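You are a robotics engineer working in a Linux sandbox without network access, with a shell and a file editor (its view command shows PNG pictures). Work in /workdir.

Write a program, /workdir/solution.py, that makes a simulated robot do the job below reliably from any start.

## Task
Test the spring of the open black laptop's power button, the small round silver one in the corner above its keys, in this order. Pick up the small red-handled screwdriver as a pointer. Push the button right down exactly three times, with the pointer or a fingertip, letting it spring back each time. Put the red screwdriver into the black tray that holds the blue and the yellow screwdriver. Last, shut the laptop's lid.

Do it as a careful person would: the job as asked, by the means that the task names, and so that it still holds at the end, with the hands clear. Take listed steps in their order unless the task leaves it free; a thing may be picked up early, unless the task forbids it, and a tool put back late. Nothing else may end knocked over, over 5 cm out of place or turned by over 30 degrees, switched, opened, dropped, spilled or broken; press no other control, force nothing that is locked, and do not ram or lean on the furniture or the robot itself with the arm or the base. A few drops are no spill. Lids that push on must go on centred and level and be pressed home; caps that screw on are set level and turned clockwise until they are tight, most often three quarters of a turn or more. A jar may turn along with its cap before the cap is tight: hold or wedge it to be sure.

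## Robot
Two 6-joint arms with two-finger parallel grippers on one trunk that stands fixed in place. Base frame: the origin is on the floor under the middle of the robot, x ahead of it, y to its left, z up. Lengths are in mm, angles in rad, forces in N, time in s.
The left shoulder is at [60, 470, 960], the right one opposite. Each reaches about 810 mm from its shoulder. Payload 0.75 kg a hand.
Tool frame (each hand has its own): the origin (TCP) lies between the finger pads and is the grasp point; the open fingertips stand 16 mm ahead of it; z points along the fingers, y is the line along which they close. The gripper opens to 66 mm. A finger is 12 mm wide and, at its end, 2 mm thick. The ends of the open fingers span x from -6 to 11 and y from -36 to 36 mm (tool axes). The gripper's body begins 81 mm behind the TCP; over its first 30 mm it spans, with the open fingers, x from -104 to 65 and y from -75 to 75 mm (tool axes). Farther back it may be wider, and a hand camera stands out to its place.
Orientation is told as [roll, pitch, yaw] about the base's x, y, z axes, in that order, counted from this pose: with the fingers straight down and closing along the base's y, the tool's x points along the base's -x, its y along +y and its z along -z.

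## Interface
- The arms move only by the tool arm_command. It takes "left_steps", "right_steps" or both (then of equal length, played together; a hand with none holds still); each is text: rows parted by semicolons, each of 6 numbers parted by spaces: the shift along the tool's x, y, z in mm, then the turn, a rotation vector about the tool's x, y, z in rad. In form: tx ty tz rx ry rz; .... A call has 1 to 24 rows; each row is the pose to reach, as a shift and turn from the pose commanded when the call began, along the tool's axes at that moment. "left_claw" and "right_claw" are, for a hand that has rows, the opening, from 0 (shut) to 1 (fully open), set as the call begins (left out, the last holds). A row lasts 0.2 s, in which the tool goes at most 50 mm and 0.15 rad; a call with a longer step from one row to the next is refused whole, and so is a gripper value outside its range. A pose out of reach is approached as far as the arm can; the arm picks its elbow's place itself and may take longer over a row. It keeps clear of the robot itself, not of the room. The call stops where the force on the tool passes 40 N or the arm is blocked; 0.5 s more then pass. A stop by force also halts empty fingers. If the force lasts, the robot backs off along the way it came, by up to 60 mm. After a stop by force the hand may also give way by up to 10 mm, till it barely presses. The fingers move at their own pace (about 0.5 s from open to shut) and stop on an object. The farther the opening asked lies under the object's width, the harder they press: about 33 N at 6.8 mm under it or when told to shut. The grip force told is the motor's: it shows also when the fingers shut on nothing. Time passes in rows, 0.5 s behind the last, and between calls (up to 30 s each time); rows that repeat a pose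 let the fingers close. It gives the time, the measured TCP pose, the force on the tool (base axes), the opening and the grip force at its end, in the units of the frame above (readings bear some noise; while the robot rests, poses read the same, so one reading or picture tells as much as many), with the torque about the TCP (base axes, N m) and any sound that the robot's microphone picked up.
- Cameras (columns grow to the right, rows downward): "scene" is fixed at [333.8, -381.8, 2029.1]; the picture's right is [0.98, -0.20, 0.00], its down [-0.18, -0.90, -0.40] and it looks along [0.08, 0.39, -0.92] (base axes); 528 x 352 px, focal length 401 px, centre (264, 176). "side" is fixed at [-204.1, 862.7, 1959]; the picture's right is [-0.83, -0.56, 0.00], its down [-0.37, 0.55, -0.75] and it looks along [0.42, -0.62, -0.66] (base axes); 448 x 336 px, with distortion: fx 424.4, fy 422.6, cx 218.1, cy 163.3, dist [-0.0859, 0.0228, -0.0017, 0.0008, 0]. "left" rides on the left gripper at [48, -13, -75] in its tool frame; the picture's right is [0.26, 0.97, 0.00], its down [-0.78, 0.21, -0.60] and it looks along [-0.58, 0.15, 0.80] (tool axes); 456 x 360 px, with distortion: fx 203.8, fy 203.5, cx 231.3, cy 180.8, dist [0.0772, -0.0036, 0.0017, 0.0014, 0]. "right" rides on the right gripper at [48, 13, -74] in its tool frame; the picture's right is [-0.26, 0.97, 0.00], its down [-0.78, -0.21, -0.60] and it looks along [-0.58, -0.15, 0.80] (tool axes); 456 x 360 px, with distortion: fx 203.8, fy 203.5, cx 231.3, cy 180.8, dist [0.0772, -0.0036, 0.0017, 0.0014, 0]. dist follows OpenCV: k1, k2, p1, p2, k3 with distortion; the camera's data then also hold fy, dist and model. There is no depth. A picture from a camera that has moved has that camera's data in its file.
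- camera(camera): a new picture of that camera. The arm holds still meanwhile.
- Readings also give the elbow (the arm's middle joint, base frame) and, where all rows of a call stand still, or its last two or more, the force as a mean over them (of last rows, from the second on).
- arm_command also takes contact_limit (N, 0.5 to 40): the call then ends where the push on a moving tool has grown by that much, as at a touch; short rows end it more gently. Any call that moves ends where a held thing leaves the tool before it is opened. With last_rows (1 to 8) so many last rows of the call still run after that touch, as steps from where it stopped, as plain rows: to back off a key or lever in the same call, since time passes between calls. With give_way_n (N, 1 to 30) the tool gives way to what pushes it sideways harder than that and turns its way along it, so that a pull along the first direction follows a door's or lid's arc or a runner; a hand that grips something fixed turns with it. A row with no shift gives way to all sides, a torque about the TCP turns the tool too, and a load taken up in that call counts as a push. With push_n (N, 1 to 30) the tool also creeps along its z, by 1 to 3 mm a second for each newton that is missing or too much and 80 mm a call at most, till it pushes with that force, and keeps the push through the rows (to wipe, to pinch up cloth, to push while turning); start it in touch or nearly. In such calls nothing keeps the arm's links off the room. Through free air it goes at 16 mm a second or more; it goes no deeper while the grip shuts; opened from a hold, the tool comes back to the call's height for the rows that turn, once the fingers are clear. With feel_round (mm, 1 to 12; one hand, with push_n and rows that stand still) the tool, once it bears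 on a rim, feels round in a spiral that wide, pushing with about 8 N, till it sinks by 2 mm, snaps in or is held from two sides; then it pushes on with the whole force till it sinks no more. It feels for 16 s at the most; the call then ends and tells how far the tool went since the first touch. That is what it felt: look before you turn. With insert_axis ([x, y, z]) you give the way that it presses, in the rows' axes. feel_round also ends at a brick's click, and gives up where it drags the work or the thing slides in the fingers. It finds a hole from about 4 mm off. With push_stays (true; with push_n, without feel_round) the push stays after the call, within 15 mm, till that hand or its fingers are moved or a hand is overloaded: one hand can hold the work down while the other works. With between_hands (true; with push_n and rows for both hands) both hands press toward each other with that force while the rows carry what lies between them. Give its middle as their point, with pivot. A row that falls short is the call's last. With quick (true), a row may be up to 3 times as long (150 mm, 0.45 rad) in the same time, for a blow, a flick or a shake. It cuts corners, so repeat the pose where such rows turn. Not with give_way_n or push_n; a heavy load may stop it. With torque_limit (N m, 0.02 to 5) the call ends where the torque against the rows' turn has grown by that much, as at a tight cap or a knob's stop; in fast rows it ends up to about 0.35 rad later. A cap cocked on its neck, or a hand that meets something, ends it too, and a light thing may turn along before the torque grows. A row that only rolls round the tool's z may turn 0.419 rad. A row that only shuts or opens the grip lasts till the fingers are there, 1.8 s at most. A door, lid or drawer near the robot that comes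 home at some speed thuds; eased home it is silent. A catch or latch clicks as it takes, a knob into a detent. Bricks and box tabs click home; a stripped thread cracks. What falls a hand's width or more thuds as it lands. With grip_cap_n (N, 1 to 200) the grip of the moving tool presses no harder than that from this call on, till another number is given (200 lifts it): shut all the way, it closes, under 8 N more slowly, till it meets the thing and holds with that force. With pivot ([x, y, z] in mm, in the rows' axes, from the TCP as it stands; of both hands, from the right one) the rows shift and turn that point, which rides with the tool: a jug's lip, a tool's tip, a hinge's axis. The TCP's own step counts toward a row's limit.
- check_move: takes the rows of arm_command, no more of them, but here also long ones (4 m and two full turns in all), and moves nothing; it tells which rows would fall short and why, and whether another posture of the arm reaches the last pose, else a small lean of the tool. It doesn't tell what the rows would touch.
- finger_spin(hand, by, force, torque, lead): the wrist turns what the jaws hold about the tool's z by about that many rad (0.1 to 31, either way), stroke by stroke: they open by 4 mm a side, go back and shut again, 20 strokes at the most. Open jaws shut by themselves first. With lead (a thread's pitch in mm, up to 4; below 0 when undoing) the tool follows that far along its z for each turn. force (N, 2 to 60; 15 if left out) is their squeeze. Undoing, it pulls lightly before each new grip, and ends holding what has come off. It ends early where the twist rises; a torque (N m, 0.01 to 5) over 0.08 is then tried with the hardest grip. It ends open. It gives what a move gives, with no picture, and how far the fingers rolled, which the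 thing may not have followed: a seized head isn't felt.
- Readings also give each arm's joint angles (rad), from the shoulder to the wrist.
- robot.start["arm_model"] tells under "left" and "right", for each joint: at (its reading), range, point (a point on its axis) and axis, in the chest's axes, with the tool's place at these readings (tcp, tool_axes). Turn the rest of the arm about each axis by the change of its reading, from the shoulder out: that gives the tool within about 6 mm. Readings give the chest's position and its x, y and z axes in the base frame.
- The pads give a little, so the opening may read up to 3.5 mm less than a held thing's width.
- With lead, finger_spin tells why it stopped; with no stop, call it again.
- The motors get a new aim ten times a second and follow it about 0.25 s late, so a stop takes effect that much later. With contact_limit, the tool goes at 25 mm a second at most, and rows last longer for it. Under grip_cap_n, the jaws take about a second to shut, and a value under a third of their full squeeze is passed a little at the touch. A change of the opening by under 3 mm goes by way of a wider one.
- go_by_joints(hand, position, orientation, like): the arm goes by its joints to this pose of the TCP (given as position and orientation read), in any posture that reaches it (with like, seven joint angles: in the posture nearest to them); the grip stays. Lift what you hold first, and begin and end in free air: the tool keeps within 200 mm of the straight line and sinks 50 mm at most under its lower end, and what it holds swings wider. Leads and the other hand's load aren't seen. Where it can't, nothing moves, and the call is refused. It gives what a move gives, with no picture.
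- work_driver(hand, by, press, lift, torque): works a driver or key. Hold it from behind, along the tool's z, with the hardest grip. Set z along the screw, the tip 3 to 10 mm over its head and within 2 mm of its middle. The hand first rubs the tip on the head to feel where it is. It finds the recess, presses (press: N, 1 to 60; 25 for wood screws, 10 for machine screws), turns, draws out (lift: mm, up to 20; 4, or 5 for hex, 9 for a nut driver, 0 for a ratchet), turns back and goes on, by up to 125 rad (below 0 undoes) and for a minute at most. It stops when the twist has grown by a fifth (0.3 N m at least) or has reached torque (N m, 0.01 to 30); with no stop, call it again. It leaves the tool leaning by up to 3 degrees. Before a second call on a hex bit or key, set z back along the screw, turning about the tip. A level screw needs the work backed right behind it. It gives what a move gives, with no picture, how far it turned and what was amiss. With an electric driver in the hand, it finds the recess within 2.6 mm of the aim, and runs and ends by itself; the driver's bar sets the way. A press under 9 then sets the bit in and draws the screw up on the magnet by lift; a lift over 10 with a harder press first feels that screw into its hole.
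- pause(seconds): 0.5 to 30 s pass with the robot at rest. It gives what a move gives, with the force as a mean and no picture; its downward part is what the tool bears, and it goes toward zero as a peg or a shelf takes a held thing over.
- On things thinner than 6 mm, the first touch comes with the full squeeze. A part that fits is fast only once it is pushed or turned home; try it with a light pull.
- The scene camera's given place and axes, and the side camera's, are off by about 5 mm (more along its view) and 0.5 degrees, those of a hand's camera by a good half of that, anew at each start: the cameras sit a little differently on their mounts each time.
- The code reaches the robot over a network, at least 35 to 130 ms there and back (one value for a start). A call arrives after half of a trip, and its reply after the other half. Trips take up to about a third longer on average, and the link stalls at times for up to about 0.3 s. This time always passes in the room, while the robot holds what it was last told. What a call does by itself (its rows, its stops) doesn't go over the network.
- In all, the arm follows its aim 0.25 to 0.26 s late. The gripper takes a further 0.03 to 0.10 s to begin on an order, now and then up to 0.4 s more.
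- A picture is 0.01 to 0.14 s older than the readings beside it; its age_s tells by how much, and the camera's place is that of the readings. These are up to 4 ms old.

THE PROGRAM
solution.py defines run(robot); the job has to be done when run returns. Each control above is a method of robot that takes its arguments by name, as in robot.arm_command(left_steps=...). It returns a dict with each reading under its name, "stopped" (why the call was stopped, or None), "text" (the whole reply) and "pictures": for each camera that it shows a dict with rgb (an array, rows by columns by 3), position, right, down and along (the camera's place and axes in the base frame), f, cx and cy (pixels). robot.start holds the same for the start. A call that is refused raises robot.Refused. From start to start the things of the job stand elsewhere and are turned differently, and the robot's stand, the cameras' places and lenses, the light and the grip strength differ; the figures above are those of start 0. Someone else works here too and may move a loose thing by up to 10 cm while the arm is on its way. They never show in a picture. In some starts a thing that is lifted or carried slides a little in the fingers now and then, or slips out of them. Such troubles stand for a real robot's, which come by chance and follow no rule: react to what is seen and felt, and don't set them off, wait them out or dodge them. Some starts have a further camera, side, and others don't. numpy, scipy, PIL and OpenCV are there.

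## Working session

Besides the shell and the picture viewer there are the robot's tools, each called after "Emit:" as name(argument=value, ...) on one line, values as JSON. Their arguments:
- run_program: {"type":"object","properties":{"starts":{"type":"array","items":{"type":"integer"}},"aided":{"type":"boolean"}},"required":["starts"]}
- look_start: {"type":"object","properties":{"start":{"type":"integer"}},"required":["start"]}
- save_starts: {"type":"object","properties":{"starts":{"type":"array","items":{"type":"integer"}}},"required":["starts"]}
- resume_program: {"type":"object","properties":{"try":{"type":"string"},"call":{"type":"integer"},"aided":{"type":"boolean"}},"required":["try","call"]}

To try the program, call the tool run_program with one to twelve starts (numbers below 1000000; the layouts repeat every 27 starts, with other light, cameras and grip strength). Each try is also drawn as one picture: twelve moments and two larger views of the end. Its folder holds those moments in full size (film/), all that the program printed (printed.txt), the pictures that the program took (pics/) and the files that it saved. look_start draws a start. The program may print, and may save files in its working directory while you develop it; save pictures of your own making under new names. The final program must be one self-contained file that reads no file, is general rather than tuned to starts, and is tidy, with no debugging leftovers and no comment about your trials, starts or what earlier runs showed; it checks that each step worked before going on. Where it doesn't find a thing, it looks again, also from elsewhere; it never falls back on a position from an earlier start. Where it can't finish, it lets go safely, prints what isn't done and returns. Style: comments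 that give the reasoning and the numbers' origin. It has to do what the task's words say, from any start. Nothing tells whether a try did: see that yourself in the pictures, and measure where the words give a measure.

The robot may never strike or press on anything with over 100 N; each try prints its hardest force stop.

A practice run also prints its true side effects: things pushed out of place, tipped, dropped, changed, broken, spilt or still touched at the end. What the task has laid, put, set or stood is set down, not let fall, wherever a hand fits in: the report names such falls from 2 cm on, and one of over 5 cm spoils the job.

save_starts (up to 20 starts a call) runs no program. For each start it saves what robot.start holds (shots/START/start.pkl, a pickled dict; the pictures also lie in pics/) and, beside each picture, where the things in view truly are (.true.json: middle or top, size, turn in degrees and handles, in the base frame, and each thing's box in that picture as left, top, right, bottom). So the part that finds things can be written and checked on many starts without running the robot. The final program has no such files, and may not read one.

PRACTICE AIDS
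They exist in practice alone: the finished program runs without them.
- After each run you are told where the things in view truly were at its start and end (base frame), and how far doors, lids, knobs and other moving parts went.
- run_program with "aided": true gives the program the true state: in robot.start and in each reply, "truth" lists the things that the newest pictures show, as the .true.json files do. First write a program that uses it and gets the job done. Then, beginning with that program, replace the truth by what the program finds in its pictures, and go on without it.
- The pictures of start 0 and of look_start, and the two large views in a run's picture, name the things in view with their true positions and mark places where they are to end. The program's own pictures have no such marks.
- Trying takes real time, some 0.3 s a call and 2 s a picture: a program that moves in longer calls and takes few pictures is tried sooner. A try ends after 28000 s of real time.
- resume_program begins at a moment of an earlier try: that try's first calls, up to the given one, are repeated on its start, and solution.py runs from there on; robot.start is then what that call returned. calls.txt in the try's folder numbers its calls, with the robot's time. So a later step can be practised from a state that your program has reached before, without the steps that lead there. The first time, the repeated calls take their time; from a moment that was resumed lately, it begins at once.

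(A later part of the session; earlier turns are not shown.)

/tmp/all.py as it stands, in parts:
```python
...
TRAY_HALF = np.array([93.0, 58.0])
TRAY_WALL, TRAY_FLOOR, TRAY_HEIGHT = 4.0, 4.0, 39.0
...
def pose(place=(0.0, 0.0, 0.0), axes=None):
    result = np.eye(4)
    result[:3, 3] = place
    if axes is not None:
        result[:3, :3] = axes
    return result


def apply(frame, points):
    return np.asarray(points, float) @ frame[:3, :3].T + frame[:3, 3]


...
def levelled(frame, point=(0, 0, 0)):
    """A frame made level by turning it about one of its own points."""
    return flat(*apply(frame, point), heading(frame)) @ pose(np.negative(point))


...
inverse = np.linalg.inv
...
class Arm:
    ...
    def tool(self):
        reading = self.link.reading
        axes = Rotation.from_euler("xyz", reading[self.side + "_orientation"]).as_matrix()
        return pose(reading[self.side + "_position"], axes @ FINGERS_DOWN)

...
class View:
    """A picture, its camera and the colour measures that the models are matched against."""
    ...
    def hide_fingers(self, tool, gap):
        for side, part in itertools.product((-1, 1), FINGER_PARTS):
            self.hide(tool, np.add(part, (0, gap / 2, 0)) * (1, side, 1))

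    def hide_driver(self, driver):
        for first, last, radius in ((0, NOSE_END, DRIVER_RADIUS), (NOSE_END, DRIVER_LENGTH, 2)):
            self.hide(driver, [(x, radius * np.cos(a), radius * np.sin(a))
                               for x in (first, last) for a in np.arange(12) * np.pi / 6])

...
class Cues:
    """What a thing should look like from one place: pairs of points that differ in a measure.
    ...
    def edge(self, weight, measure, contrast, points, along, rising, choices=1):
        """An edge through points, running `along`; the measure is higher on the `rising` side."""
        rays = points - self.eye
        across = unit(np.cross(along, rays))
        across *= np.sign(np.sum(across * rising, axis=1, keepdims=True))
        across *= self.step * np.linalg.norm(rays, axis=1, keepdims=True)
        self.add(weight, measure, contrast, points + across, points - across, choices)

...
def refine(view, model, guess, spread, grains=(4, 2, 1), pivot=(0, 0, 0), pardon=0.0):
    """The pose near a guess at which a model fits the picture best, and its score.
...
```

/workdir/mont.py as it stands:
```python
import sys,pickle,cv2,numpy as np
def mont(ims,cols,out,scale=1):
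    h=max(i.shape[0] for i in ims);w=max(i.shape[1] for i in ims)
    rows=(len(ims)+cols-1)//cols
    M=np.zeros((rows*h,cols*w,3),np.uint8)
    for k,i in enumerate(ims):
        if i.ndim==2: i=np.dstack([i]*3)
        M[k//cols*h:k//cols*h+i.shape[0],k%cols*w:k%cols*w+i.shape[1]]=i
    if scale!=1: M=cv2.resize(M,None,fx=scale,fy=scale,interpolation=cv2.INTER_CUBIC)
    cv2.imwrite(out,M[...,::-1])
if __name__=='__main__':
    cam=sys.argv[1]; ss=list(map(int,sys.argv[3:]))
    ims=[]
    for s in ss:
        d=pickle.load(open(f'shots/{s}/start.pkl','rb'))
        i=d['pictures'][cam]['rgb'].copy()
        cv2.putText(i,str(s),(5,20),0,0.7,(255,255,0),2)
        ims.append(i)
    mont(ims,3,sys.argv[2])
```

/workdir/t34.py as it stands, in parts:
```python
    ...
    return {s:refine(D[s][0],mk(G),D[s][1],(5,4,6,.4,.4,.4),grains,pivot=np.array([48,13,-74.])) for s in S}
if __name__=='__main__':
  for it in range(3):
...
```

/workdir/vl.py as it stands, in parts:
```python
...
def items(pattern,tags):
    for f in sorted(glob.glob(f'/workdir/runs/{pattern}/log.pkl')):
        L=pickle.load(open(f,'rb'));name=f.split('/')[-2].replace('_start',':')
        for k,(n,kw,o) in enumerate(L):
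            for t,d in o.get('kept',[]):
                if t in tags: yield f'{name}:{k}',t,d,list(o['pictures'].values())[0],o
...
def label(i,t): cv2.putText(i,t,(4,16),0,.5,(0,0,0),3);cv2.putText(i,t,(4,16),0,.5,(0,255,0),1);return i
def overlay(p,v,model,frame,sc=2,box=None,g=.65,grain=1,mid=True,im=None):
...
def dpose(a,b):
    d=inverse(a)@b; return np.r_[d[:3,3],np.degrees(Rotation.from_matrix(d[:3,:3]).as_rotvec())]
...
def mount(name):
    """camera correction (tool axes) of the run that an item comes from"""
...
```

```bash
cd /workdir && sed -n 88,130p runs/031_start103/notes.txt | cut -c1-210; sed -n 1,16p runs/031_start102/notes.txt | cut -c1-200
```

```text
[58]    stroke [417.3 -58.  942.2] 2.83 3
[58] pressed 3 [-0.9 -2.8  0.9]
[59] lifted 3 [-0.4 -1.7 12.7]
[61]    laying (0 0 0 13.98)
[61] travel right 3 -14.52 [ 350.2 -275.3 1000.2]
[63] homing 100 t=160 at [ 347.5 -276.3  999. ] err [-2.7 -1.  -1.2] ang 1.0 qerr [ 3  3 -1  3 15  6] bias [ 0  5 -7  5  3  1] F [-9.5, -8.2, -5.7] gap 11.8
[64]    held 0.56 [37.8 -0.2  1.6] [ 0.2 21.7] [42. 56. 56.]
[64]    locate the tray 0.54 [ 377.3 -261.3  879.6] [1.4 1.5 5. ]
[64]    laying (0 0 0 14.71)
[64]    off 13.79
[64]    laying (0 0 0 14.71)
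[65] homing 55 t=163 at [ 335.1 -278.1  963.5] err [-1.3 -0.8  2.8] ang 0.7 qerr [  2 -12   1   1   4   9] bias [-1  9 -8  5  1 -3] F [12.1, 9.5, 1.8] gap 11.8
[66]    held 0.56 [37.8 -0.7  1.2] [ 0.1 22.2] [56. 57. 57.]
[66]    locate the tray 0.55 [ 374.8 -263.1  879.7] [1.6 0.8 5. ]
[66]    laying (0 0 0 15.23)
[66]    off 2.04
[66]    laying (0 0 0 15.23)
[67] homing 20 t=166 at [ 332.7 -279.9  924.7] err [-0.9 -1.3 -1. ] ang 0.5 qerr [ 3  1  0 -5  5 12] bias [-3  9 -8  7 -1 -8] F [1.4, 1.6, 8.5] gap 11.8
[68]    held 0.59 [37.6 -0.4  1.4] [-0.1 22.1] [59. 60. 60.]
[68]    locate the tray 0.45 [ 366.7 -264.5  880.2] [-0.4 -0.   5.1]
[68]    laying (0 0 0 15.00)
[68]    off 7.76
[69] homing 20 t=168 at [ 324.1 -280.7  927.6] err [-0.9 -1.1  1.3] ang 0.1 qerr [ 2 -5  0 -2  7  0] bias [-3 11 -8  8 -1 -8] F [12.3, 9.8, -3.1] gap 11.8
[70]    held 0.58 [37.7 -0.4  1.5] [-0.1 22.1] [58. 58. 58.]
[70]    locate the tray 0.42 [ 363.3 -265.1  880.6] [-1.2 -0.2  4.9]
[70]    laying (0 0 0 14.93)
[70]    off 2.74
[70]    laying (0 0 0 14.93)
[72]    stroke 908.80 -0.80 3 [2.5, 0.8, 7.1]
[73]    stroke 905.40 0.35 3 [-1.5, -1.3, 6.7]
[74]    stroke 905.10 3.58 3 [-7.5, -3.7, 14.5]
[75]    stroke 905.10 7.45 3 [-5.7, -4.1, 19.2]
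[75] down t=177 at [ 321.4 -281.5  905.1] err [-0.2 -1.6 -1.7] ang 1.2 qerr [ -1  10 -10   5  19 -13] bias [-2 10 -8  6 -2 -5] F [-5.7, -4.1, 19.2] gap 11.8
[76]    held 0.44 [37.5 -0.3  1.9] [-0.2 21.5] [44. 45. 45.]
[76]    locate the tray 0.29 [ 357.6 -267.6  880. ] [-0.5  0.1  3.2]
[76] inside [-71.  -13.7   9.3] [82.9 -9.3  8.8]
[80] look_at [ 357.6 -267.4  880. ] 330 75 0
[80] travel right 2 0.01 [ 252.6 -316.8 1095.7]
[82] inspect 0.65 [ 393.3 -257.   864.1]
[82] stowed 0.60
[82] inside [-107.7  -14.1    8.2] [ 46.3 -15.9  12.7]
[84] sight the red screwdriver 0.65 1.46 fixed [ 299.4 -288.   886.3] 7.54
[84]    grip True (35.00 0 -6 0 30.00 6.70)
[1] mount 0.76 [ 0.5 -0.2 -3.4]
[3] sight the laptop 0.56 1.88 fixed [524.  -78.5 905. ] 4.10
[5] sight the tray 0.38 0.79 fixed [797. 299. 880.] -89.37
[6] sight the tray 0 0.00 hand [797. 299. 880.] -89.37
[6] look_at [ 400. -280.  880.] 460 75 0
[6] travel right 2 -36.40 [ 223.1 -344.  1203.9]
[8] sight the tray 0.62 1.29 hand [ 465.2 -254.7  880. ] -15.29
[10] sight the red screwdriver 0.67 1.28 fixed [ 544.1 -394.7  886.3] 7.75
[10] look_at [ 465.2 -254.7  880. ] 330 75 0
[10] travel right 2 -35.31 [ 355.4 -292.4 1095.6]
[12] inspect 0.62 [ 486.3 -258.6  861.2]
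[12] lanes [np.float64(15.0), np.float64(-36.0)]
[14] sight the red screwdriver 0.66 1.48 fixed [ 544.2 -394.2  886.3] 7.42
[14]    grip True (35.00 0 0 0 30.00 19.44)
[14] travel right 2 -24.65 [ 578.9 -389.7  996. ]
[15] homing 100 t=57 at [ 579.6 -392.5  992.9] err [ 0.7 -2.8 -3.1] ang 0.9 qerr [-11  13 -10  12   9 -14] bias [-3  4 -4  0 -2  1] F [-30.7, -4.3, -10.6] gap 65.9
```

```bash
cd /workdir && export OMP_NUM_THREADS=1 OPENBLAS_NUM_THREADS=1 && cat > t45.py <<'E'
from vl import *
ims=[]
it=[x for x in items(sys.argv[1],['locate']) if x[2]['thing']=='the tray' and x[2]['held'] is not None]
for name,t,d,p,o in it[:6]:
    v=View(p,True,d['tool'][:3,:3]@mount(name)); v.hide_driver(d['tool']@d['held']); v.hide_fingers(d['tool'],d['gap'])
    ims.append(label(overlay(p,v,walls_model,d['found'],1.35,g=.5),f"{name} {d['score']:.2f}"))
mont(ims,3,'v/z.png')
E
python t45.py 031_start103
```

```text
(no output)
```

View /workdir/v/z.png

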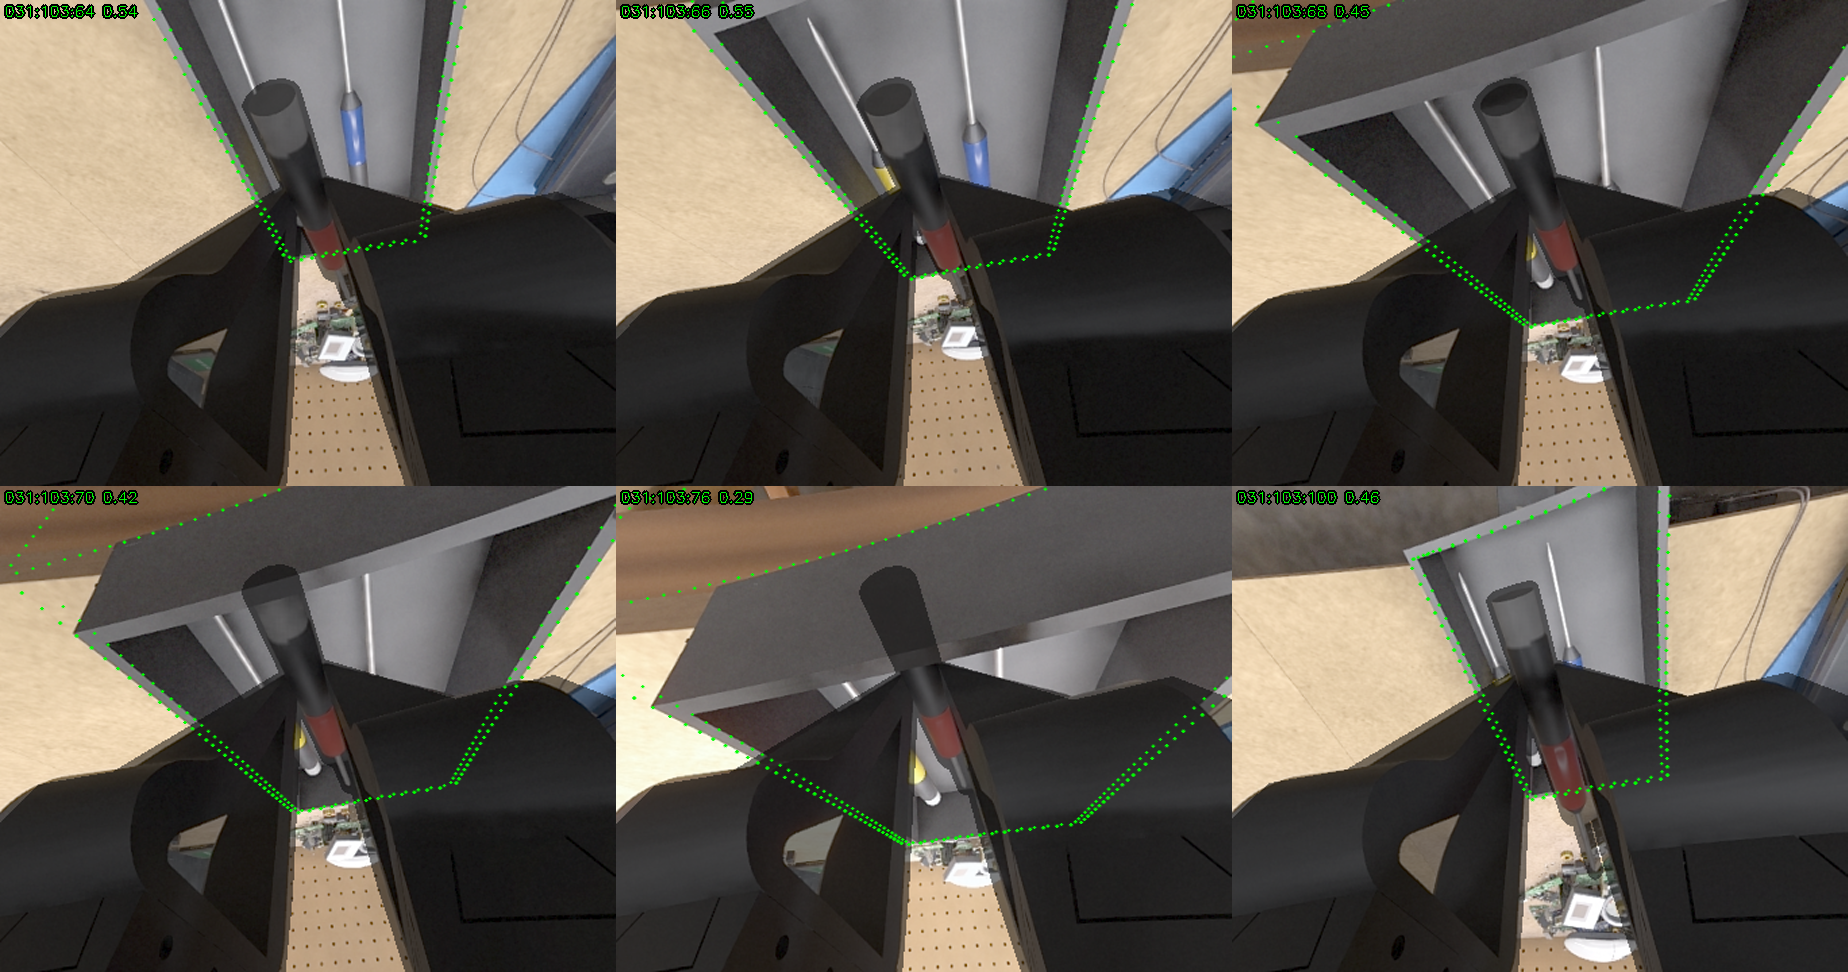

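```bash
cd /workdir && export OMP_NUM_THREADS=1 OPENBLAS_NUM_THREADS=1 && cat > t46.py <<'E'
from vl import *
import vl
def box_edges(eye, frame, low, high, wanted):
    eye, bounds, found = apply(inverse(frame), eye), np.array([low, high], float), []
    for run, (a, b) in enumerate(((1, 2), (0, 2), (0, 1))):
        for i, j in itertools.product((0, 1), repeat=2):
            point, out = bounds[0] + 3, np.zeros(3)
            point[[a, b]], out[[a, b]] = (bounds[i, a], bounds[j, b]), (2 * i - 1, 2 * j - 1)
            while wanted(out, np.sum(out * (eye - point) > 0)) and point[run] < high[run] - 2:
                found.append((point.copy(), np.eye(3)[run], out))
                point[run] += min(14, 0.04 * np.linalg.norm(point - eye))
    points, along, outward = np.reshape(found, (-1, 3, 3)).transpose(1, 0, 2) @ frame[:3, :3].T
    return points + frame[:3, 3], along, outward
outer = (*-TRAY_HALF, 0), (*TRAY_HALF, TRAY_HEIGHT)
inner = (*TRAY_WALL - TRAY_HALF, 0), (*TRAY_HALF - TRAY_WALL, TRAY_HEIGHT)
def wA(cues):
    cues.edge(2, "light", 30, *box_edges(cues.eye, pose(), *outer, on_outline))
    points, along, outward = box_edges(cues.eye, pose(), *outer, lambda out, _: out[2] > 0)
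    cues.edge(1, "yellow", 10, points, along, outward * (1, 1, 0))
    points, along, outward = box_edges(cues.eye, pose(), *inner, lambda out, faces: out[2] > 0 and faces == 1)
    cues.edge(1, "light", 15, points, along, outward * (1, 1, 0))
    points, along, outward = box_edges(cues.eye, pose(), *outer, lambda out, faces: out[2] > 0 and faces == 2)
    if len(points): cues.edge(.7, "light", 15, points, along, -outward * (1, 1, 0))
def wB(cues):
    e=box_edges(cues.eye, pose(), *outer, on_outline)
    cues.edge(1.5, "light", 30, *e)
    cues.edge(1.5, "yellow", 10, *e)
    points, along, outward = box_edges(cues.eye, pose(), *inner, lambda out, faces: out[2] > 0 and faces == 1)
    cues.edge(1, "light", 15, points, along, outward * (1, 1, 0))
    points, along, outward = box_edges(cues.eye, pose(), *outer, lambda out, faces: out[2] > 0 and faces == 2)
    if len(points): cues.edge(.7, "light", 15, points, along, -outward * (1, 1, 0))
def locate(view,model,guess,spread,tool):
    pivot = apply(inverse(guess), tool[:3, 3])
    frame, score = refine(view, model, guess, (spread, spread, 5, 3, 3, 3), (4, 2, 1), pivot, .8)
    moved = refine(view, model, guess, (35, 35, 5, 3, 3, 6), (12, 6, 3, 1), pivot, .8)
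    return moved if moved[1]>score+.02 else (frame,score)
if __name__=='__main__':
  for run in sys.argv[1:]:
    runs={}
    for x in items(run,['locate']):
        if x[2]['thing']=='the tray' and x[2]['held'] is not None: runs.setdefault(x[0].rsplit(':',1)[0],[]).append(x)
    for r,it in runs.items():
        for mn,model in (('old',walls_model),('A',wA),('B',wB)):
            g=it[0][2]['guess']; line=''; ref=None
            for name,t,d,p,o in it[:5]:
                v=View(p,True,d['tool'][:3,:3]@mount(name)); v.hide_driver(d['tool']@d['held']); v.hide_fingers(d['tool'],d['gap'])
                f,s=(d['found'],d['score']) if mn=='old' else locate(v,model,g,d['spread'],d['tool'])
                g=levelled(f,(0,0,TRAY_HEIGHT/2))
                if ref is None: ref=g if mn=='old' else ref0
                if mn=='old': ref0=ref
                e=dpose(ref,g); line+=' | %.2f %5.1f %5.1f %5.1f'%(s,*e[:3])
            print(r,'%3s'%mn,line,flush=True)
E
time python t46.py '031*'
```

```text
031:100 old  | 0.44  -0.0   0.0   0.0 | 0.47   0.0  -0.2  -0.4 | 0.41  -1.0   1.9  -0.8 | 0.40  -1.2   3.7   1.4 | 0.40  -1.5   4.0   1.6
031:100   A  | 0.43   0.0   0.0  -0.0 | 0.44  30.2  -0.0   0.6 | 0.34  30.2   2.2  -0.8 | 0.28  20.9   4.4   4.2 | 0.29  19.3   5.7   3.8
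031:100   B  | 0.43  -0.1   0.3  -0.1 | 0.48   0.8   0.1  -0.9 | 0.33  -1.3   1.0  -0.2 | 0.36  -0.8   4.4   1.9 | 0.39  -1.9   2.9   0.2
031:101 old  | 0.61   0.0   0.0   0.0 | 0.57  -0.2  -0.1   0.1 | 0.52  -0.7   0.3  -0.1 | 0.45  -0.6  -0.1  -0.3 | 0.59   0.2  -0.3   0.1
031:101   A  | 0.61  -0.0   0.0  -0.0 | 0.57  -0.1  -0.5   0.5 | 0.52  -0.7   0.1  -0.0 | 0.45  -0.6  -0.1  -0.2 | 0.50   5.7  -0.2  -1.2
031:101   B  | 0.63   0.0   0.0  -0.0 | 0.59  -0.1  -0.4   0.4 | 0.54  -0.7   0.1   0.0 | 0.47  -0.6  -0.2  -0.2 | 0.62   0.1  -0.2  -0.1
031:102 old  | 0.46  -0.0   0.0   0.0 | 0.47   2.4  -1.7  -0.9 | 0.46   2.9  -1.3  -0.3 | 0.49   4.6  -2.4  -0.1 | 0.48   4.5  -1.9  -0.1
031:102   A  | 0.43  21.4  -0.0   0.2 | 0.45   2.5  -2.0  -0.9 | 0.37  -2.4  -1.5  -1.5 | 0.48   4.6  -2.6  -0.2 | 0.48   4.4  -2.2  -0.2
031:102   B  | 0.49   0.2   0.1   1.3 | 0.48   2.6  -1.8  -0.7 | 0.48   2.8  -1.3  -0.5 | 0.49   4.6  -2.6  -0.2 | 0.50   4.4  -2.8  -0.4
031:103 old  | 0.54   0.0   0.0   0.0 | 0.55  -2.9  -1.6   0.0 | 0.45 -11.3  -1.6   0.6 | 0.42 -14.8  -1.7   1.0 | 0.29 -20.6  -3.9   0.4
031:103   A  | 0.50  -1.5   0.1   0.1 | 0.53  -2.9  -1.4  -0.0 | 0.48  -1.7  -2.3  -0.2 | 0.50  -1.7  -2.9   0.0 | 0.33  -4.2  -3.4  -0.7
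031:103   B  | 0.51  -0.3  -0.0   0.1 | 0.53  -2.6  -1.4   0.0 | 0.51  -1.6  -2.3  -0.1 | 0.54  -1.7  -2.8  -0.1 | 0.40  -4.2  -3.5  -0.5
031:104 old  | 0.51   0.0   0.0   0.0 | 0.46   7.5   1.7   1.2 | 0.47  19.4   0.7   0.8 | 0.48  18.3   0.2  -0.7 | 0.36  17.9  -0.1  -1.3
031:104   A  | 0.51   4.7   0.1   0.7 | 0.42   8.2   1.8   1.2 | 0.43  19.6   0.6   0.9 | 0.41  23.6   0.4   0.2 | 0.29  18.1  -0.3  -1.0
031:104   B  | 0.48   0.1  -0.0   0.1 | 0.43   7.9   1.8   1.2 | 0.44  19.6   0.7   0.9 | 0.41  23.2   0.8   0.4 | 0.26  17.4   1.1  -0.8
031:105 old  | 0.50   0.0   0.0   0.0 | 0.46   0.4  -0.6  -1.2 | 0.45   3.7   0.3   0.2 | 0.42  -1.1   1.2  -0.2 | 0.43  -0.4   1.0   0.0
031:105   A  | 0.50  -0.0   0.0   0.1 | 0.46   0.4  -0.6  -1.1 | 0.45   3.8   0.2   0.4 | 0.37  -1.4   0.4  -0.6 | 0.44  -0.4   0.7  -0.0
031:105   B  | 0.50   4.6  -0.4  -0.2 | 0.47   4.4  -0.6  -0.3 | 0.46   3.9  -0.0   0.4 | 0.44   4.1  -0.4   0.3 | 0.44   3.8  -0.4   0.3
031:106 old  | 0.50   0.0   0.0   0.0 | 0.46  -0.9  -0.8  -0.7 | 0.48  -1.4  -1.1  -0.1 | 0.39  -1.9  -2.5  -1.5
031:106   A  | 0.47   0.1  -0.1  -0.3 | 0.42  -6.8  -0.8  -1.4 | 0.39  -7.7  -2.4  -1.9 | 0.39  -1.8  -1.6  -1.1
031:106   B  | 0.43   0.3   0.2  -0.1 | 0.38  -6.8  -0.9  -1.6 | 0.36  26.5  -1.8   0.4 | 0.39  -1.9  -2.6  -1.3
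031:107 old  | 0.40   0.0   0.0   0.0 | 0.44  -2.0  -2.3  -2.4 | 0.39   3.2  -1.7  -0.6 | 0.40   3.4  -1.1  -0.0 | 0.38   0.4  -0.9  -0.3
031:107   A  | 0.34  -0.2   0.0  -0.6 | 0.45  -2.1  -1.3  -1.2 | 0.40   3.4  -2.2  -0.5 | 0.40   3.4  -1.2  -0.6 | 0.38   0.4  -0.6  -0.2
031:107   B  | 0.38   0.9   1.1  -0.8 | 0.45   1.7  -2.1  -1.0 | 0.39   3.0  -0.8  -0.6 | 0.40   3.3  -1.5  -0.4 | 0.38   4.4  -0.3   0.9
031:108 old  | 0.51   0.0   0.0   0.0 | 0.52  -0.4  -1.4  -1.7 | 0.52  -4.0   0.3  -1.8 | 0.49  -5.6   3.2  -2.1
031:108   A  | 0.44  -0.1  -0.2   0.0 | 0.51  -0.4  -1.3  -1.7 | 0.52  -4.1   1.1  -1.9 | 0.49  -5.4   0.8  -1.6
031:108   B  | 0.43  -0.3  -0.5   0.3 | 0.54  -0.4  -1.3  -1.7 | 0.54  -4.1   0.7  -1.8 | 0.51  -5.5   2.5  -2.0
031:109 old  | 0.43   0.0   0.0   0.0 | 0.41  -0.8   1.6   1.2 | 0.41  -1.5   2.8   2.3 | 0.38  -1.5   3.5   2.4
031:109   A  | 0.42   0.4   0.7   0.9 | 0.34  -0.5   1.4   2.5 | 0.36  -2.1   1.8   0.7 | 0.38  -1.5   3.4   2.2
031:109   B  | 0.41  30.1  -0.0   1.8 | 0.37  -2.8   1.8   5.9 | 0.35  -1.8   3.6   5.9 | 0.28  -4.1   3.0   1.9
031:110 old  | 0.52   0.0  -0.0   0.0 | 0.51   0.9  -0.2   0.4 | 0.49   1.8   1.1   1.4 | 0.42   1.9   1.5   4.2
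031:110   A  | 0.52   0.0  -0.0   0.0 | 0.51   0.9  -0.2   0.4 | 0.49   1.7   1.1   1.5 | 0.42   1.9   2.2   3.9
031:110   B  | 0.54   0.0  -0.0   0.2 | 0.52   0.9  -0.2   0.5 | 0.50   1.8   1.1   1.5 | 0.44   1.9   1.6   4.6
031:111 old  | 0.50   0.0   0.0   0.0 | 0.49  -8.0   4.1   2.5 | 0.49  -4.1   4.2   3.0 | 0.51  -5.6   5.6   1.2 | 0.51  -5.7   6.9   2.0
031:111   A  | 0.50   0.3  -0.2   0.2 | 0.44 -14.9   4.4   0.9 | 0.48  -4.1   4.2   3.2 | 0.49  -5.6   5.5   1.2 | 0.49  -5.6   6.9   1.9
031:111   B  | 0.51  -8.4  -0.2  -0.0 | 0.45 -14.8   4.2   1.3 | 0.48  -4.1   4.2   3.2 | 0.49  -5.7   5.4   1.5 | 0.50  -5.6   7.0   1.9
real	1m16.447s
user	1m18.583s
sys	0m2.241s
```

```bash
cd /workdir && export OMP_NUM_THREADS=1 OPENBLAS_NUM_THREADS=1 && cat > t45.py <<'E'
from vl import *
ims=[]
for run in sys.argv[1:]:
  it=[x for x in items(run,['locate']) if x[2]['thing']=='the tray' and x[2]['held'] is not None]
  for name,t,d,p,o in it[:4]:
    v=View(p,True,d['tool'][:3,:3]@mount(name)); v.hide_driver(d['tool']@d['held']); v.hide_fingers(d['tool'],d['gap'])
    ims.append(label(overlay(p,v,walls_model,d['found'],1.05,g=.6,box=(0,0,456,270)),f"{name} {d['score']:.2f}"))
mont(ims,4,'v/z.png')
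E
python t45.py 031_start100 031_start104 031_start106 031_start111
```

```text
(no output)
```

View /workdir/v/z.png

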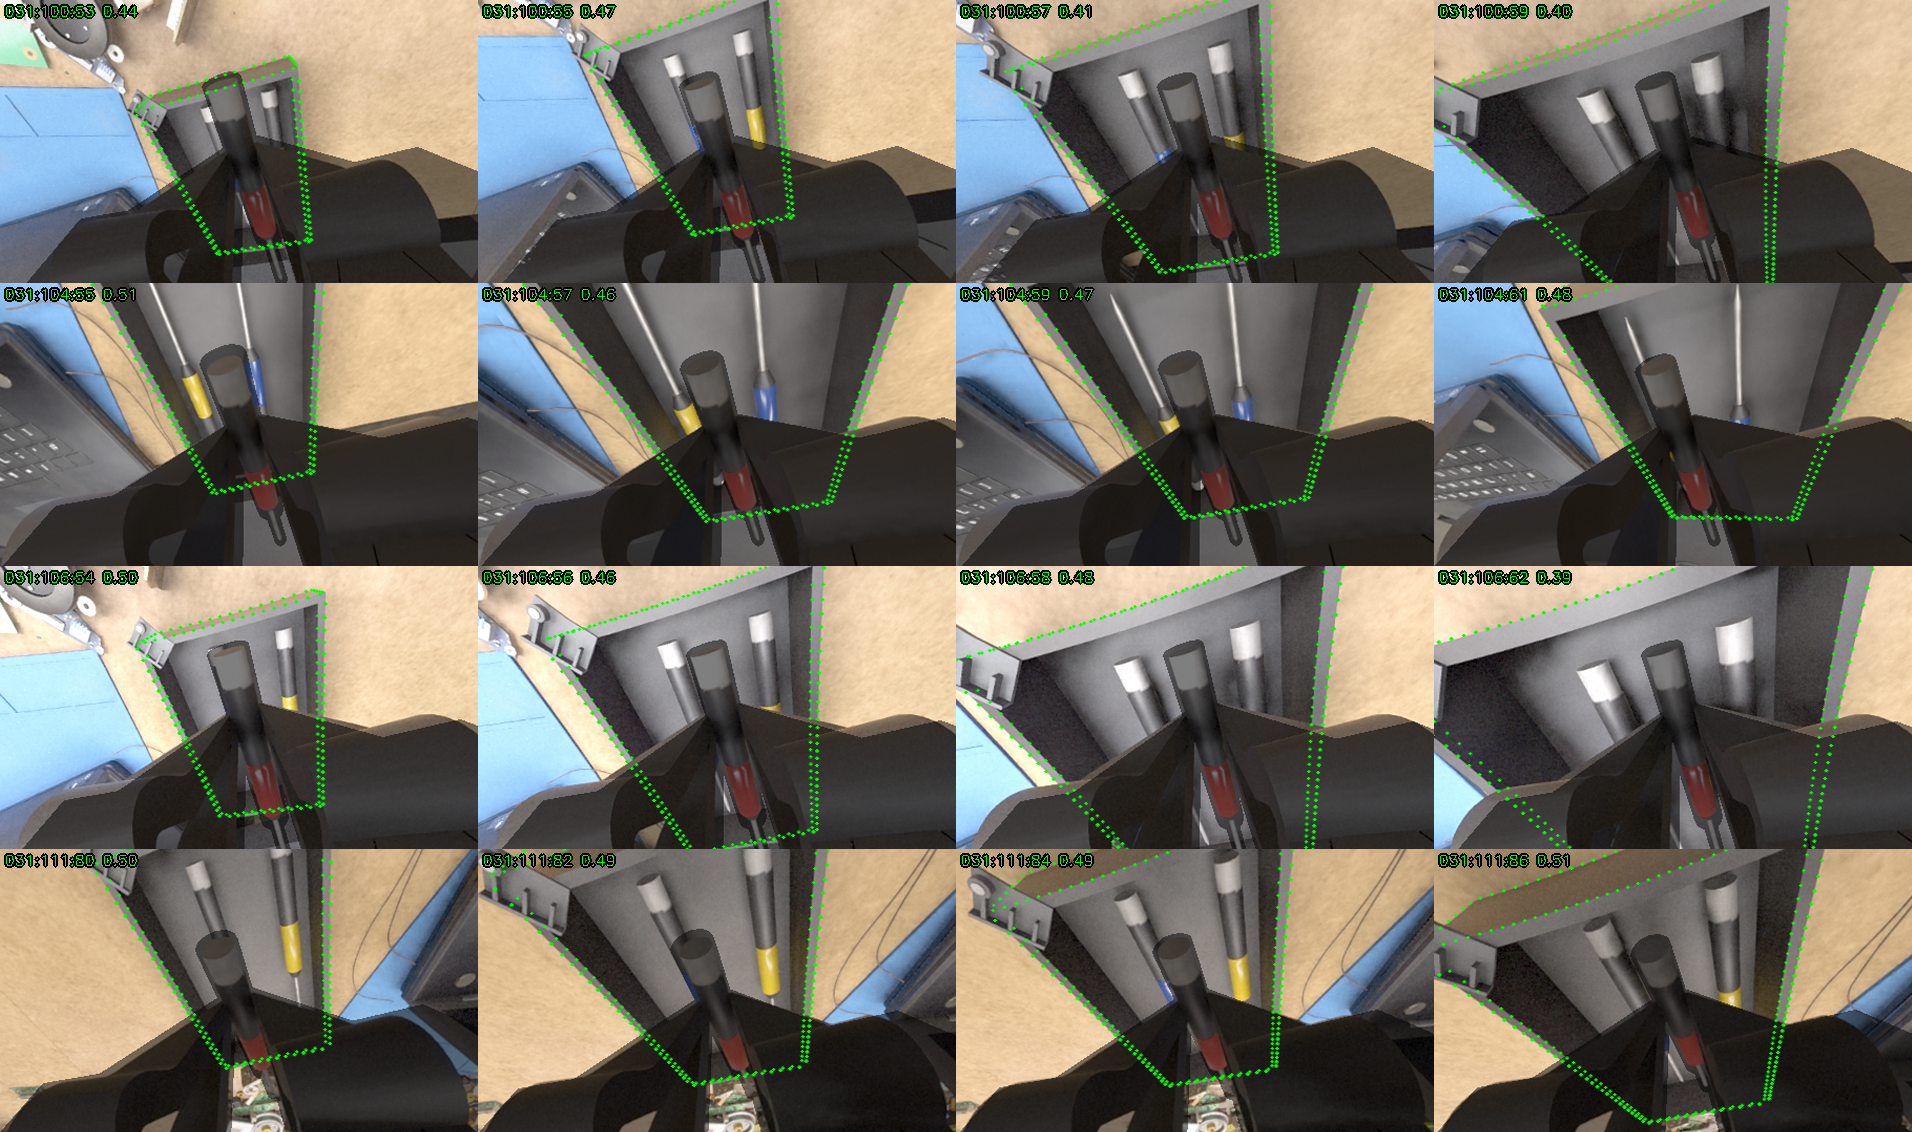

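```bash
cd /workdir && export OMP_NUM_THREADS=1 OPENBLAS_NUM_THREADS=1 && cat > t47.py <<'E'
from t46 import *
def base(cues):
    cues.edge(2, "light", 30, *box_edges(cues.eye, pose(), *outer, on_outline))
    points, along, outward = box_edges(cues.eye, pose(), *outer, lambda out, _: out[2] > 0)
    cues.edge(1, "yellow", 10, points, along, outward * (1, 1, 0))
def wC(cues):
    base(cues)
    a=box_edges(cues.eye, pose(), *inner, lambda out, faces: out[2] > 0)
    b=box_edges(cues.eye, pose(), *outer, lambda out, faces: out[2] > 0 and faces == 2)
    cues.edge(2, "pale", 15, np.vstack([a[0],b[0]]), np.vstack([a[1],b[1]]), np.vstack([a[2],-b[2]]) * (1, 1, 0))
def wD(cues):
    base(cues)
    a=box_edges(cues.eye, pose(), *inner, lambda out, faces: out[2] > 0)
    cues.edge(1.5, "light", 15, a[0],a[1],a[2] * (1, 1, 0))
if __name__=='__main__':
  for run in sys.argv[1:]:
    runs={}
    for x in items(run,['locate']):
        if x[2]['thing']=='the tray' and x[2]['held'] is not None: runs.setdefault(x[0].rsplit(':',1)[0],[]).append(x)
    for r,it in runs.items():
        for mn,model in (('old',walls_model),('C',wC),('D',wD)):
            g=it[0][2]['guess']; line=''; ref=None
            for name,t,d,p,o in it[:5]:
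                v=View(p,True,d['tool'][:3,:3]@mount(name)); v.hide_driver(d['tool']@d['held']); v.hide_fingers(d['tool'],d['gap'])
                f,s=(d['found'],d['score']) if mn=='old' else locate(v,model,g,d['spread'],d['tool'])
                g=levelled(f,(0,0,TRAY_HEIGHT/2))
                if ref is None: ref=g if mn=='old' else ref0
                if mn=='old': ref0=ref
                e=dpose(ref,g); line+=' | %.2f %3.0f %3.0f %3.0f'%(s,*e[:3])
            print(r,'%3s'%mn,line,flush=True)
E
time python t47.py '031*' '030*'
```

```text
031:100 old  | 0.44  -0   0   0 | 0.47   0  -0  -0 | 0.41  -1   2  -1 | 0.40  -1   4   1 | 0.40  -1   4   2
031:100   C  | 0.47   0  -0   0 | 0.50  -0  -0  -1 | 0.47  -1   2  -1 | 0.46  -1   4   1 | 0.47  -1   4   2
031:100   D  | 0.45   0   0  -0 | 0.50   0  -0  -1 | 0.44  -1   2  -1 | 0.44  -1   4   1 | 0.45  -1   4   2
031:101 old  | 0.61   0   0   0 | 0.57  -0  -0   0 | 0.52  -1   0  -0 | 0.45  -1  -0  -0 | 0.59   0  -0   0
031:101   C  | 0.63  -0  -0  -0 | 0.60  -0  -0   0 | 0.57  -1   0  -0 | 0.51  -1   0  -0 | 0.63   0  -0   0
031:101   D  | 0.62   0  -0  -0 | 0.59  -0  -0   0 | 0.56  -1   0  -0 | 0.50  -1  -0  -0 | 0.62   0  -0   0
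031:102 old  | 0.46  -0   0   0 | 0.47   2  -2  -1 | 0.46   3  -1  -0 | 0.49   5  -2  -0 | 0.48   5  -2  -0
031:102   C  | 0.50   0  -0  -0 | 0.50   2  -2  -1 | 0.51   3  -1  -0 | 0.51   4  -3  -0 | 0.50   4  -3  -0
031:102   D  | 0.49   0   0   0 | 0.48   2  -2  -1 | 0.49   3  -1  -0 | 0.50   5  -3  -0 | 0.51   4  -2  -0
031:103 old  | 0.54   0   0   0 | 0.55  -3  -2   0 | 0.45 -11  -2   1 | 0.42 -15  -2   1 | 0.29 -21  -4   0
031:103   C  | 0.51  -0   0   0 | 0.53  -3  -1  -0 | 0.41  -2  -2  -0 | 0.45  -2  -3  -0 | 0.38  68  34  12
031:103   D  | 0.52  -0   0   0 | 0.54  -3  -1   0 | 0.40 -12  -1   1 | 0.38 -19  -1   1 | 0.27 -25  -2   1
031:104 old  | 0.51   0   0   0 | 0.46   7   2   1 | 0.47  19   1   1 | 0.48  18   0  -1 | 0.36  18  -0  -1
031:104   C  | 0.49   4   0   0 | 0.43  13   1   1 | 0.43  19   1   1 | 0.48  18   0  -1 | 0.43  18   1  -0
031:104   D  | 0.50  -0   0   0 | 0.44   8   2   1 | 0.45  19   1   1 | 0.49  18   0  -1 | 0.40  18  -0  -1
031:105 old  | 0.50   0   0   0 | 0.46   0  -1  -1 | 0.45   4   0   0 | 0.42  -1   1  -0 | 0.43  -0   1   0
031:105   C  | 0.50   4  -0  -0 | 0.49   4  -1  -0 | 0.48   4   0   0 | 0.47   4  -0   0 | 0.46   4  -0   0
031:105   D  | 0.49   5  -0  -0 | 0.48   4  -1  -0 | 0.47   4   0   0 | 0.46   4  -0   0 | 0.45   4  -0   0
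031:106 old  | 0.50   0   0   0 | 0.46  -1  -1  -1 | 0.48  -1  -1  -0 | 0.39  -2  -3  -1
031:106   C  | 0.55   0   0   0 | 0.49  -1  -0  -0 | 0.51  -1  -1   0 | 0.47  -2  -2  -0
031:106   D  | 0.53   0   0   0 | 0.49  -1  -1  -1 | 0.50  -1  -1  -0 | 0.46  -2  -1   0
031:107 old  | 0.40   0   0   0 | 0.44  -2  -2  -2 | 0.39   3  -2  -1 | 0.40   3  -1  -0 | 0.38   0  -1  -0
031:107   C  | 0.44  -0  -0  -1 | 0.45   2  -2  -1 | 0.42   3  -2  -1 | 0.42   3  -1  -0 | 0.42   4  -1  -0
031:107   D  | 0.42   0  -0  -0 | 0.44   2  -2  -1 | 0.41   3  -2  -0 | 0.42   3  -0   0 | 0.41   4  -1  -0
031:108 old  | 0.51   0   0   0 | 0.52  -0  -1  -2 | 0.52  -4   0  -2 | 0.49  -6   3  -2
031:108   C  | 0.54   0  -0  -0 | 0.54  -0  -1  -2 | 0.55  -4   1  -2 | 0.52  -5   2  -2
031:108   D  | 0.52  -0   0  -0 | 0.53  -0  -1  -2 | 0.53  -4   0  -2 | 0.52  -5   2  -2
031:109 old  | 0.43   0   0   0 | 0.41  -1   2   1 | 0.41  -2   3   2 | 0.38  -1   3   2
031:109   C  | 0.48  -0  -0  -0 | 0.46  -1   2   2 | 0.47  -2   3   2 | 0.45  -1   4   3
031:109   D  | 0.46  -0  -0  -0 | 0.44  -1   2   2 | 0.45  -2   3   2 | 0.43  -1   4   3
031:110 old  | 0.52   0  -0   0 | 0.51   1  -0   0 | 0.49   2   1   1 | 0.42   2   2   4
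031:110   C  | 0.55  -0   0   0 | 0.53   1   1   1 | 0.52   2   1   2 | 0.46   2   1   1
031:110   D  | 0.54   0   0   0 | 0.52   1  -0   1 | 0.51   2   1   2 | 0.44   2   2   1
031:111 old  | 0.50   0   0   0 | 0.49  -8   4   2 | 0.49  -4   4   3 | 0.51  -6   6   1 | 0.51  -6   7   2
031:111   C  | 0.47  -8  -0  -1 | 0.47  -4   4   2 | 0.47  -4   4   3 | 0.49  -6   6   1 | 0.48  -6   7   2
031:111   D  | 0.49  -1   0  -0 | 0.48  -4   4   2 | 0.45 -15   4   1 | 0.49  -5   6   1 | 0.47  -5   7   2
030:213 old  | 0.49   0   0   0 | 0.46  -1  -1   0 | 0.42  -1  -0   1 | 0.35  -1  -0   0
030:213   C  | 0.52  -0   0  -0 | 0.50  -1  -1   0 | 0.47  -1  -1   0 | 0.42  -1  -0   0
030:213   D  | 0.51  -0   0  -0 | 0.49  -1  -1   0 | 0.46  -1  -1   0 | 0.40  -1  -0   0
030:217 old  | 0.42  -0   0   0 | 0.37  -1   0  -1 | 0.36  -1   2   1 | 0.35  -1   2   1
030:217   C  | 0.44   0   0   0 | 0.41  -1   1   1 | 0.42  -1   2   1 | 0.41  -1   3   1
030:217   D  | 0.44  -0   0  -0 | 0.39  -1   0  -1 | 0.41  -1   2   1 | 0.40  -1   3   1
030:219 old  | 0.52   0  -0   0 | 0.49  -2   3   0 | 0.49  -4   4   0 | 0.45  -5   5   0
030:219   C  | 0.55   0  -0  -0 | 0.52  -2   3   0 | 0.51  -4   4  -0 | 0.50  -5   6   0
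030:219   D  | 0.53   0   0  -0 | 0.51  -2   3   0 | 0.50  -4   4   0 | 0.50  -5   5   0
030:220 old  | 0.51   0   0   0 | 0.52  -1   0   0 | 0.54  -0   1  -0 | 0.51  -0   1   0 | 0.45   1   2   0
030:220   C  | 0.53  -0  -0   0 | 0.53  -1   0  -0 | 0.54  -0   1  -0 | 0.53  -0   1   0 | 0.50   1   2   0
030:220   D  | 0.52  -0  -0   0 | 0.53  -1   0   0 | 0.54  -0   1   0 | 0.53  -0   1   0 | 0.48   1   2   0
030:222 old  | 0.55   0   0   0 | 0.55   1  -2  -2 | 0.52   3  -2  -1 | 0.34   4  -8  -2
030:222   C  | 0.58  -0  -0  -0 | 0.57   2  -2  -2 | 0.55   3  -3  -1 | 0.36   4  -7  -2
030:222   D  | 0.57   0  -0  -0 | 0.56   1  -2  -2 | 0.54   3  -2  -1 | 0.35   4  -8  -1
030:223 old  | 0.50   0   0   0 | 0.49  -2   5  -1 | 0.50  -2   5  -1 | 0.53  -3   9  -1 | 0.50  -3  10  -1
030:223   C  | 0.52  -0   0  -0 | 0.52  -2   5  -1 | 0.53  -2   5  -1 | 0.54  -3   9  -1 | 0.52  -3  10  -1
030:223   D  | 0.52   0   0   0 | 0.51  -2   5  -1 | 0.52  -2   5  -1 | 0.54  -3   9  -1 | 0.52  -3  10  -1
030:226 old  | 0.51   0   0   0 | 0.50  -3   3   1 | 0.38  -0   4   1 | 0.45  77   4   2 | 0.49   6  -1  -1
030:226   C  | 0.51  -0   0  -0 | 0.46   0   2   1 | 0.37  -1   5   0 | 0.35  49  36  19 | 0.44  12  -0   1
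030:226   D  | 0.52   0  -0   0 | 0.49   1   2   1 | 0.38  -1   5   0 | 0.48  58  49  13 | 0.46  12  -0  -1
030:235 old  | 0.49  -0   0   0 | 0.42   3   1   2 | 0.44   0   2   3 | 0.41  -1   3   3 | 0.30  -1   3   2
030:235   C  | 0.50  -0   0   0 | 0.41   0   2   3 | 0.44  -0   2   3 | 0.45  -1   4   3 | 0.39  -1   5   3
030:235   D  | 0.49  -0   0  -0 | 0.43   0   2   3 | 0.45  -0   2   2 | 0.45  -1   4   3 | 0.36  -1   3   2
real	2m3.246s
user	2m7.155s
sys	0m3.400s
```

```bash
cd /workdir && export OMP_NUM_THREADS=1 OPENBLAS_NUM_THREADS=1 && cat > t48.py <<'E'
from t47 import *
import random
rng=np.random.default_rng(1)
for run in sys.argv[1:]:
    for name,t,d,p,o in items(run,['locate']):
        if d['thing']!='the tray' or d['held'] is None: continue
        v=View(p,True,d['tool'][:3,:3]@mount(name)); v.hide_driver(d['tool']@d['held']); v.hide_fingers(d['tool'],d['gap'])
        g=d['guess']; s=d['spread']; pivot = apply(inverse(g), d['tool'][:3, 3])
        a=refine(v, wC, g, (s, s, 5, 3, 3, 3), (4, 2, 1), pivot, .8)
        b=refine(v, wC, g, (35, 35, 5, 3, 3, 6), (12, 6, 3, 1), pivot, .8)
        raw=lambda f: Cues(v,wC,f,1).score(f[None])[0]
        e=dpose(levelled(a[0],(0,0,20)),levelled(b[0],(0,0,20)))
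        if np.linalg.norm(e[:3])>5: print(name,'s %.0f narrow %.2f raw %.2f wide %.2f raw %.2f'%(s,a[1],raw(a[0]),b[1],raw(b[0])),e.round(),flush=True)
E
time python t48.py '031*' '030*' '029*' '028*'; grep -n "locate the tray\|inside\|wide\|sight the tray" runs/030_start226/notes.txt
```

```text
031:103:76 s 4 narrow 0.26 raw 0.10 wide 0.24 raw 0.06 [-16.  -3.  -2.   0.   0.   5.]
031:103:100 s 12 narrow 0.40 raw 0.22 wide 0.41 raw 0.19 [-15.   0.  -2.   0.   0.   0.]
031:103:102 s 8 narrow 0.40 raw 0.22 wide 0.40 raw 0.19 [-7.  1.  1.  0.  0.  0.]
031:103:104 s 6 narrow 0.39 raw 0.19 wide 0.41 raw 0.16 [-9. -0.  1.  0.  0. -1.]
031:103:109 s 4 narrow 0.38 raw 0.16 wide 0.34 raw 0.10 [-10.  -4.  -1.   0.   0.   1.]
031:104:57 s 8 narrow 0.43 raw 0.17 wide 0.43 raw 0.19 [18. -0.  0.  0.  0.  0.]
030:226:65 s 6 narrow 0.37 raw 0.15 wide 0.46 raw -0.00 [ 67.   7.   6.   0.   0. -15.]
030:226:70 s 4 narrow 0.30 raw 0.10 wide 0.36 raw 0.08 [ 42.  25.  16.   0.   0. -10.]
030:226:92 s 4 narrow 0.24 raw 0.07 wide 0.35 raw 0.17 [13. 43. 19.  0.  0. -7.]
029:211:62 s 12 narrow 0.46 raw 0.26 wide 0.48 raw 0.24 [-8. -0.  1.  0.  0. -0.]
029:211:66 s 6 narrow 0.41 raw 0.17 wide 0.40 raw 0.15 [-12.   0.   1.   0.   0.  -0.]
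029:211:71 s 4 narrow 0.26 raw 0.12 wide 0.38 raw 0.07 [ 90.  -1.   2.   0.   0. -17.]
028:226:69 s 4 narrow 0.21 raw 0.08 wide 0.35 raw 0.17 [ 8. -4. -2.  0.  0.  1.]
028:76:55 s 8 narrow 0.42 raw 0.22 wide 0.42 raw 0.19 [-7.  0.  1.  0.  0. -0.]
028:76:62 s 4 narrow 0.35 raw 0.14 wide 0.34 raw 0.11 [-12.  -5.  -2.   0.   0.   1.]
3:[3] sight the tray 0.45 0.94 fixed [ 532.9 -112.2  880. ] 0.55
6:[5] sight the tray 0.63 1.46 hand [547.2 -97.6 880. ] 0.28
24:[17]    locate the tray 0.15 [ 524.7 -110.1  879.6] [-0.3  2.5  5.8]
97:[61]    locate the tray 0.51 [533.1 -95.8 879.6] [-1.6 -1.2 -1.2]
103:[63]    locate the tray 0.50 [530.6 -93.3 880.3] [-2.6 -1.2 -0.8]
109:[65]    locate the tray 0.38 [532.5 -91.6 880.4] [-1.6 -0.7 -0.9]
118:[70]    wide fit 0.31 0.45
119:[70]    locate the tray 0.45 [606.2 -93.5 881.8] [ -3.8  10.2 -16.7]
120:[70] inside [-144.   -55.9    9.2] [  4.  -13.4  11.5]
121:[73] sight the tray 0.42 0.88 fixed [722.2  -1.6 880. ] -2.58
125:[75] sight the tray 0.31 0.65 hand [579.  -71.6 880. ] -102.46
126:[76] sight the tray 0.45 0.94 fixed [ 533. -112.  880.] 0.44
130:[78] sight the tray 0.44 1.06 hand [ 533.4 -101.6  880. ] -0.48
135:[80]    locate the tray 0.49 [538.6 -96.1 878.9] [-0.6 -0.3 -1.4]
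141:[82]    locate the tray 0.50 [541.1 -94.1 879.2] [ 0.5 -0.4 -1.3]
147:[84]    locate the tray 0.35 [539.2 -92.9 879.4] [-2.3  0.2 -2. ]
152:[86]    locate the tray 0.36 [537.4 -92.2 879.3] [-2.3 -0.3 -0.9]
162:[92]    locate the tray 0.28 [542.7 -97.9 876.3] [-3.1 -2.  -0. ]
163:[92] inside [-82.   -5.9  14.3] [72.  -7.7 16.6]
168:[99] inside [-72.5 -13.9  14.9] [ 81.5 -14.1  14.5]
real	2m9.083s
user	2m11.290s
sys	0m5.258s
```

```bash
cd /workdir && export OMP_NUM_THREADS=1 OPENBLAS_NUM_THREADS=1 && cat > t49.py <<'E'
from t47 import *
ims=[[],[]]
for run,k in (('030_start226',65),('030_start226',70),('030_start226',92),('029_start211',71)):
    for name,t,d,p,o in items(run,['locate']):
        if not name.endswith(':%d'%k) or d['thing']!='the tray': continue
        v=View(p,True,d['tool'][:3,:3]@mount(name)); v.hide_driver(d['tool']@d['held']); v.hide_fingers(d['tool'],d['gap'])
        g=d['guess']; s=d['spread']; pivot = apply(inverse(g), d['tool'][:3, 3])
        a=refine(v, wC, g, (s, s, 5, 3, 3, 3), (4, 2, 1), pivot, .8)
        b=refine(v, wC, g, (35, 35, 5, 3, 3, 6), (12, 6, 3, 1), pivot, .8)
        for i,f in enumerate((a,b)): ims[i].append(label(overlay(p,v,wC,f[0],1.05,g=.6),f"{name} {f[1]:.2f}"))
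mont(ims[0]+ims[1],4,'v/z.png')
E
python t49.py
```

```text
(no output)
```

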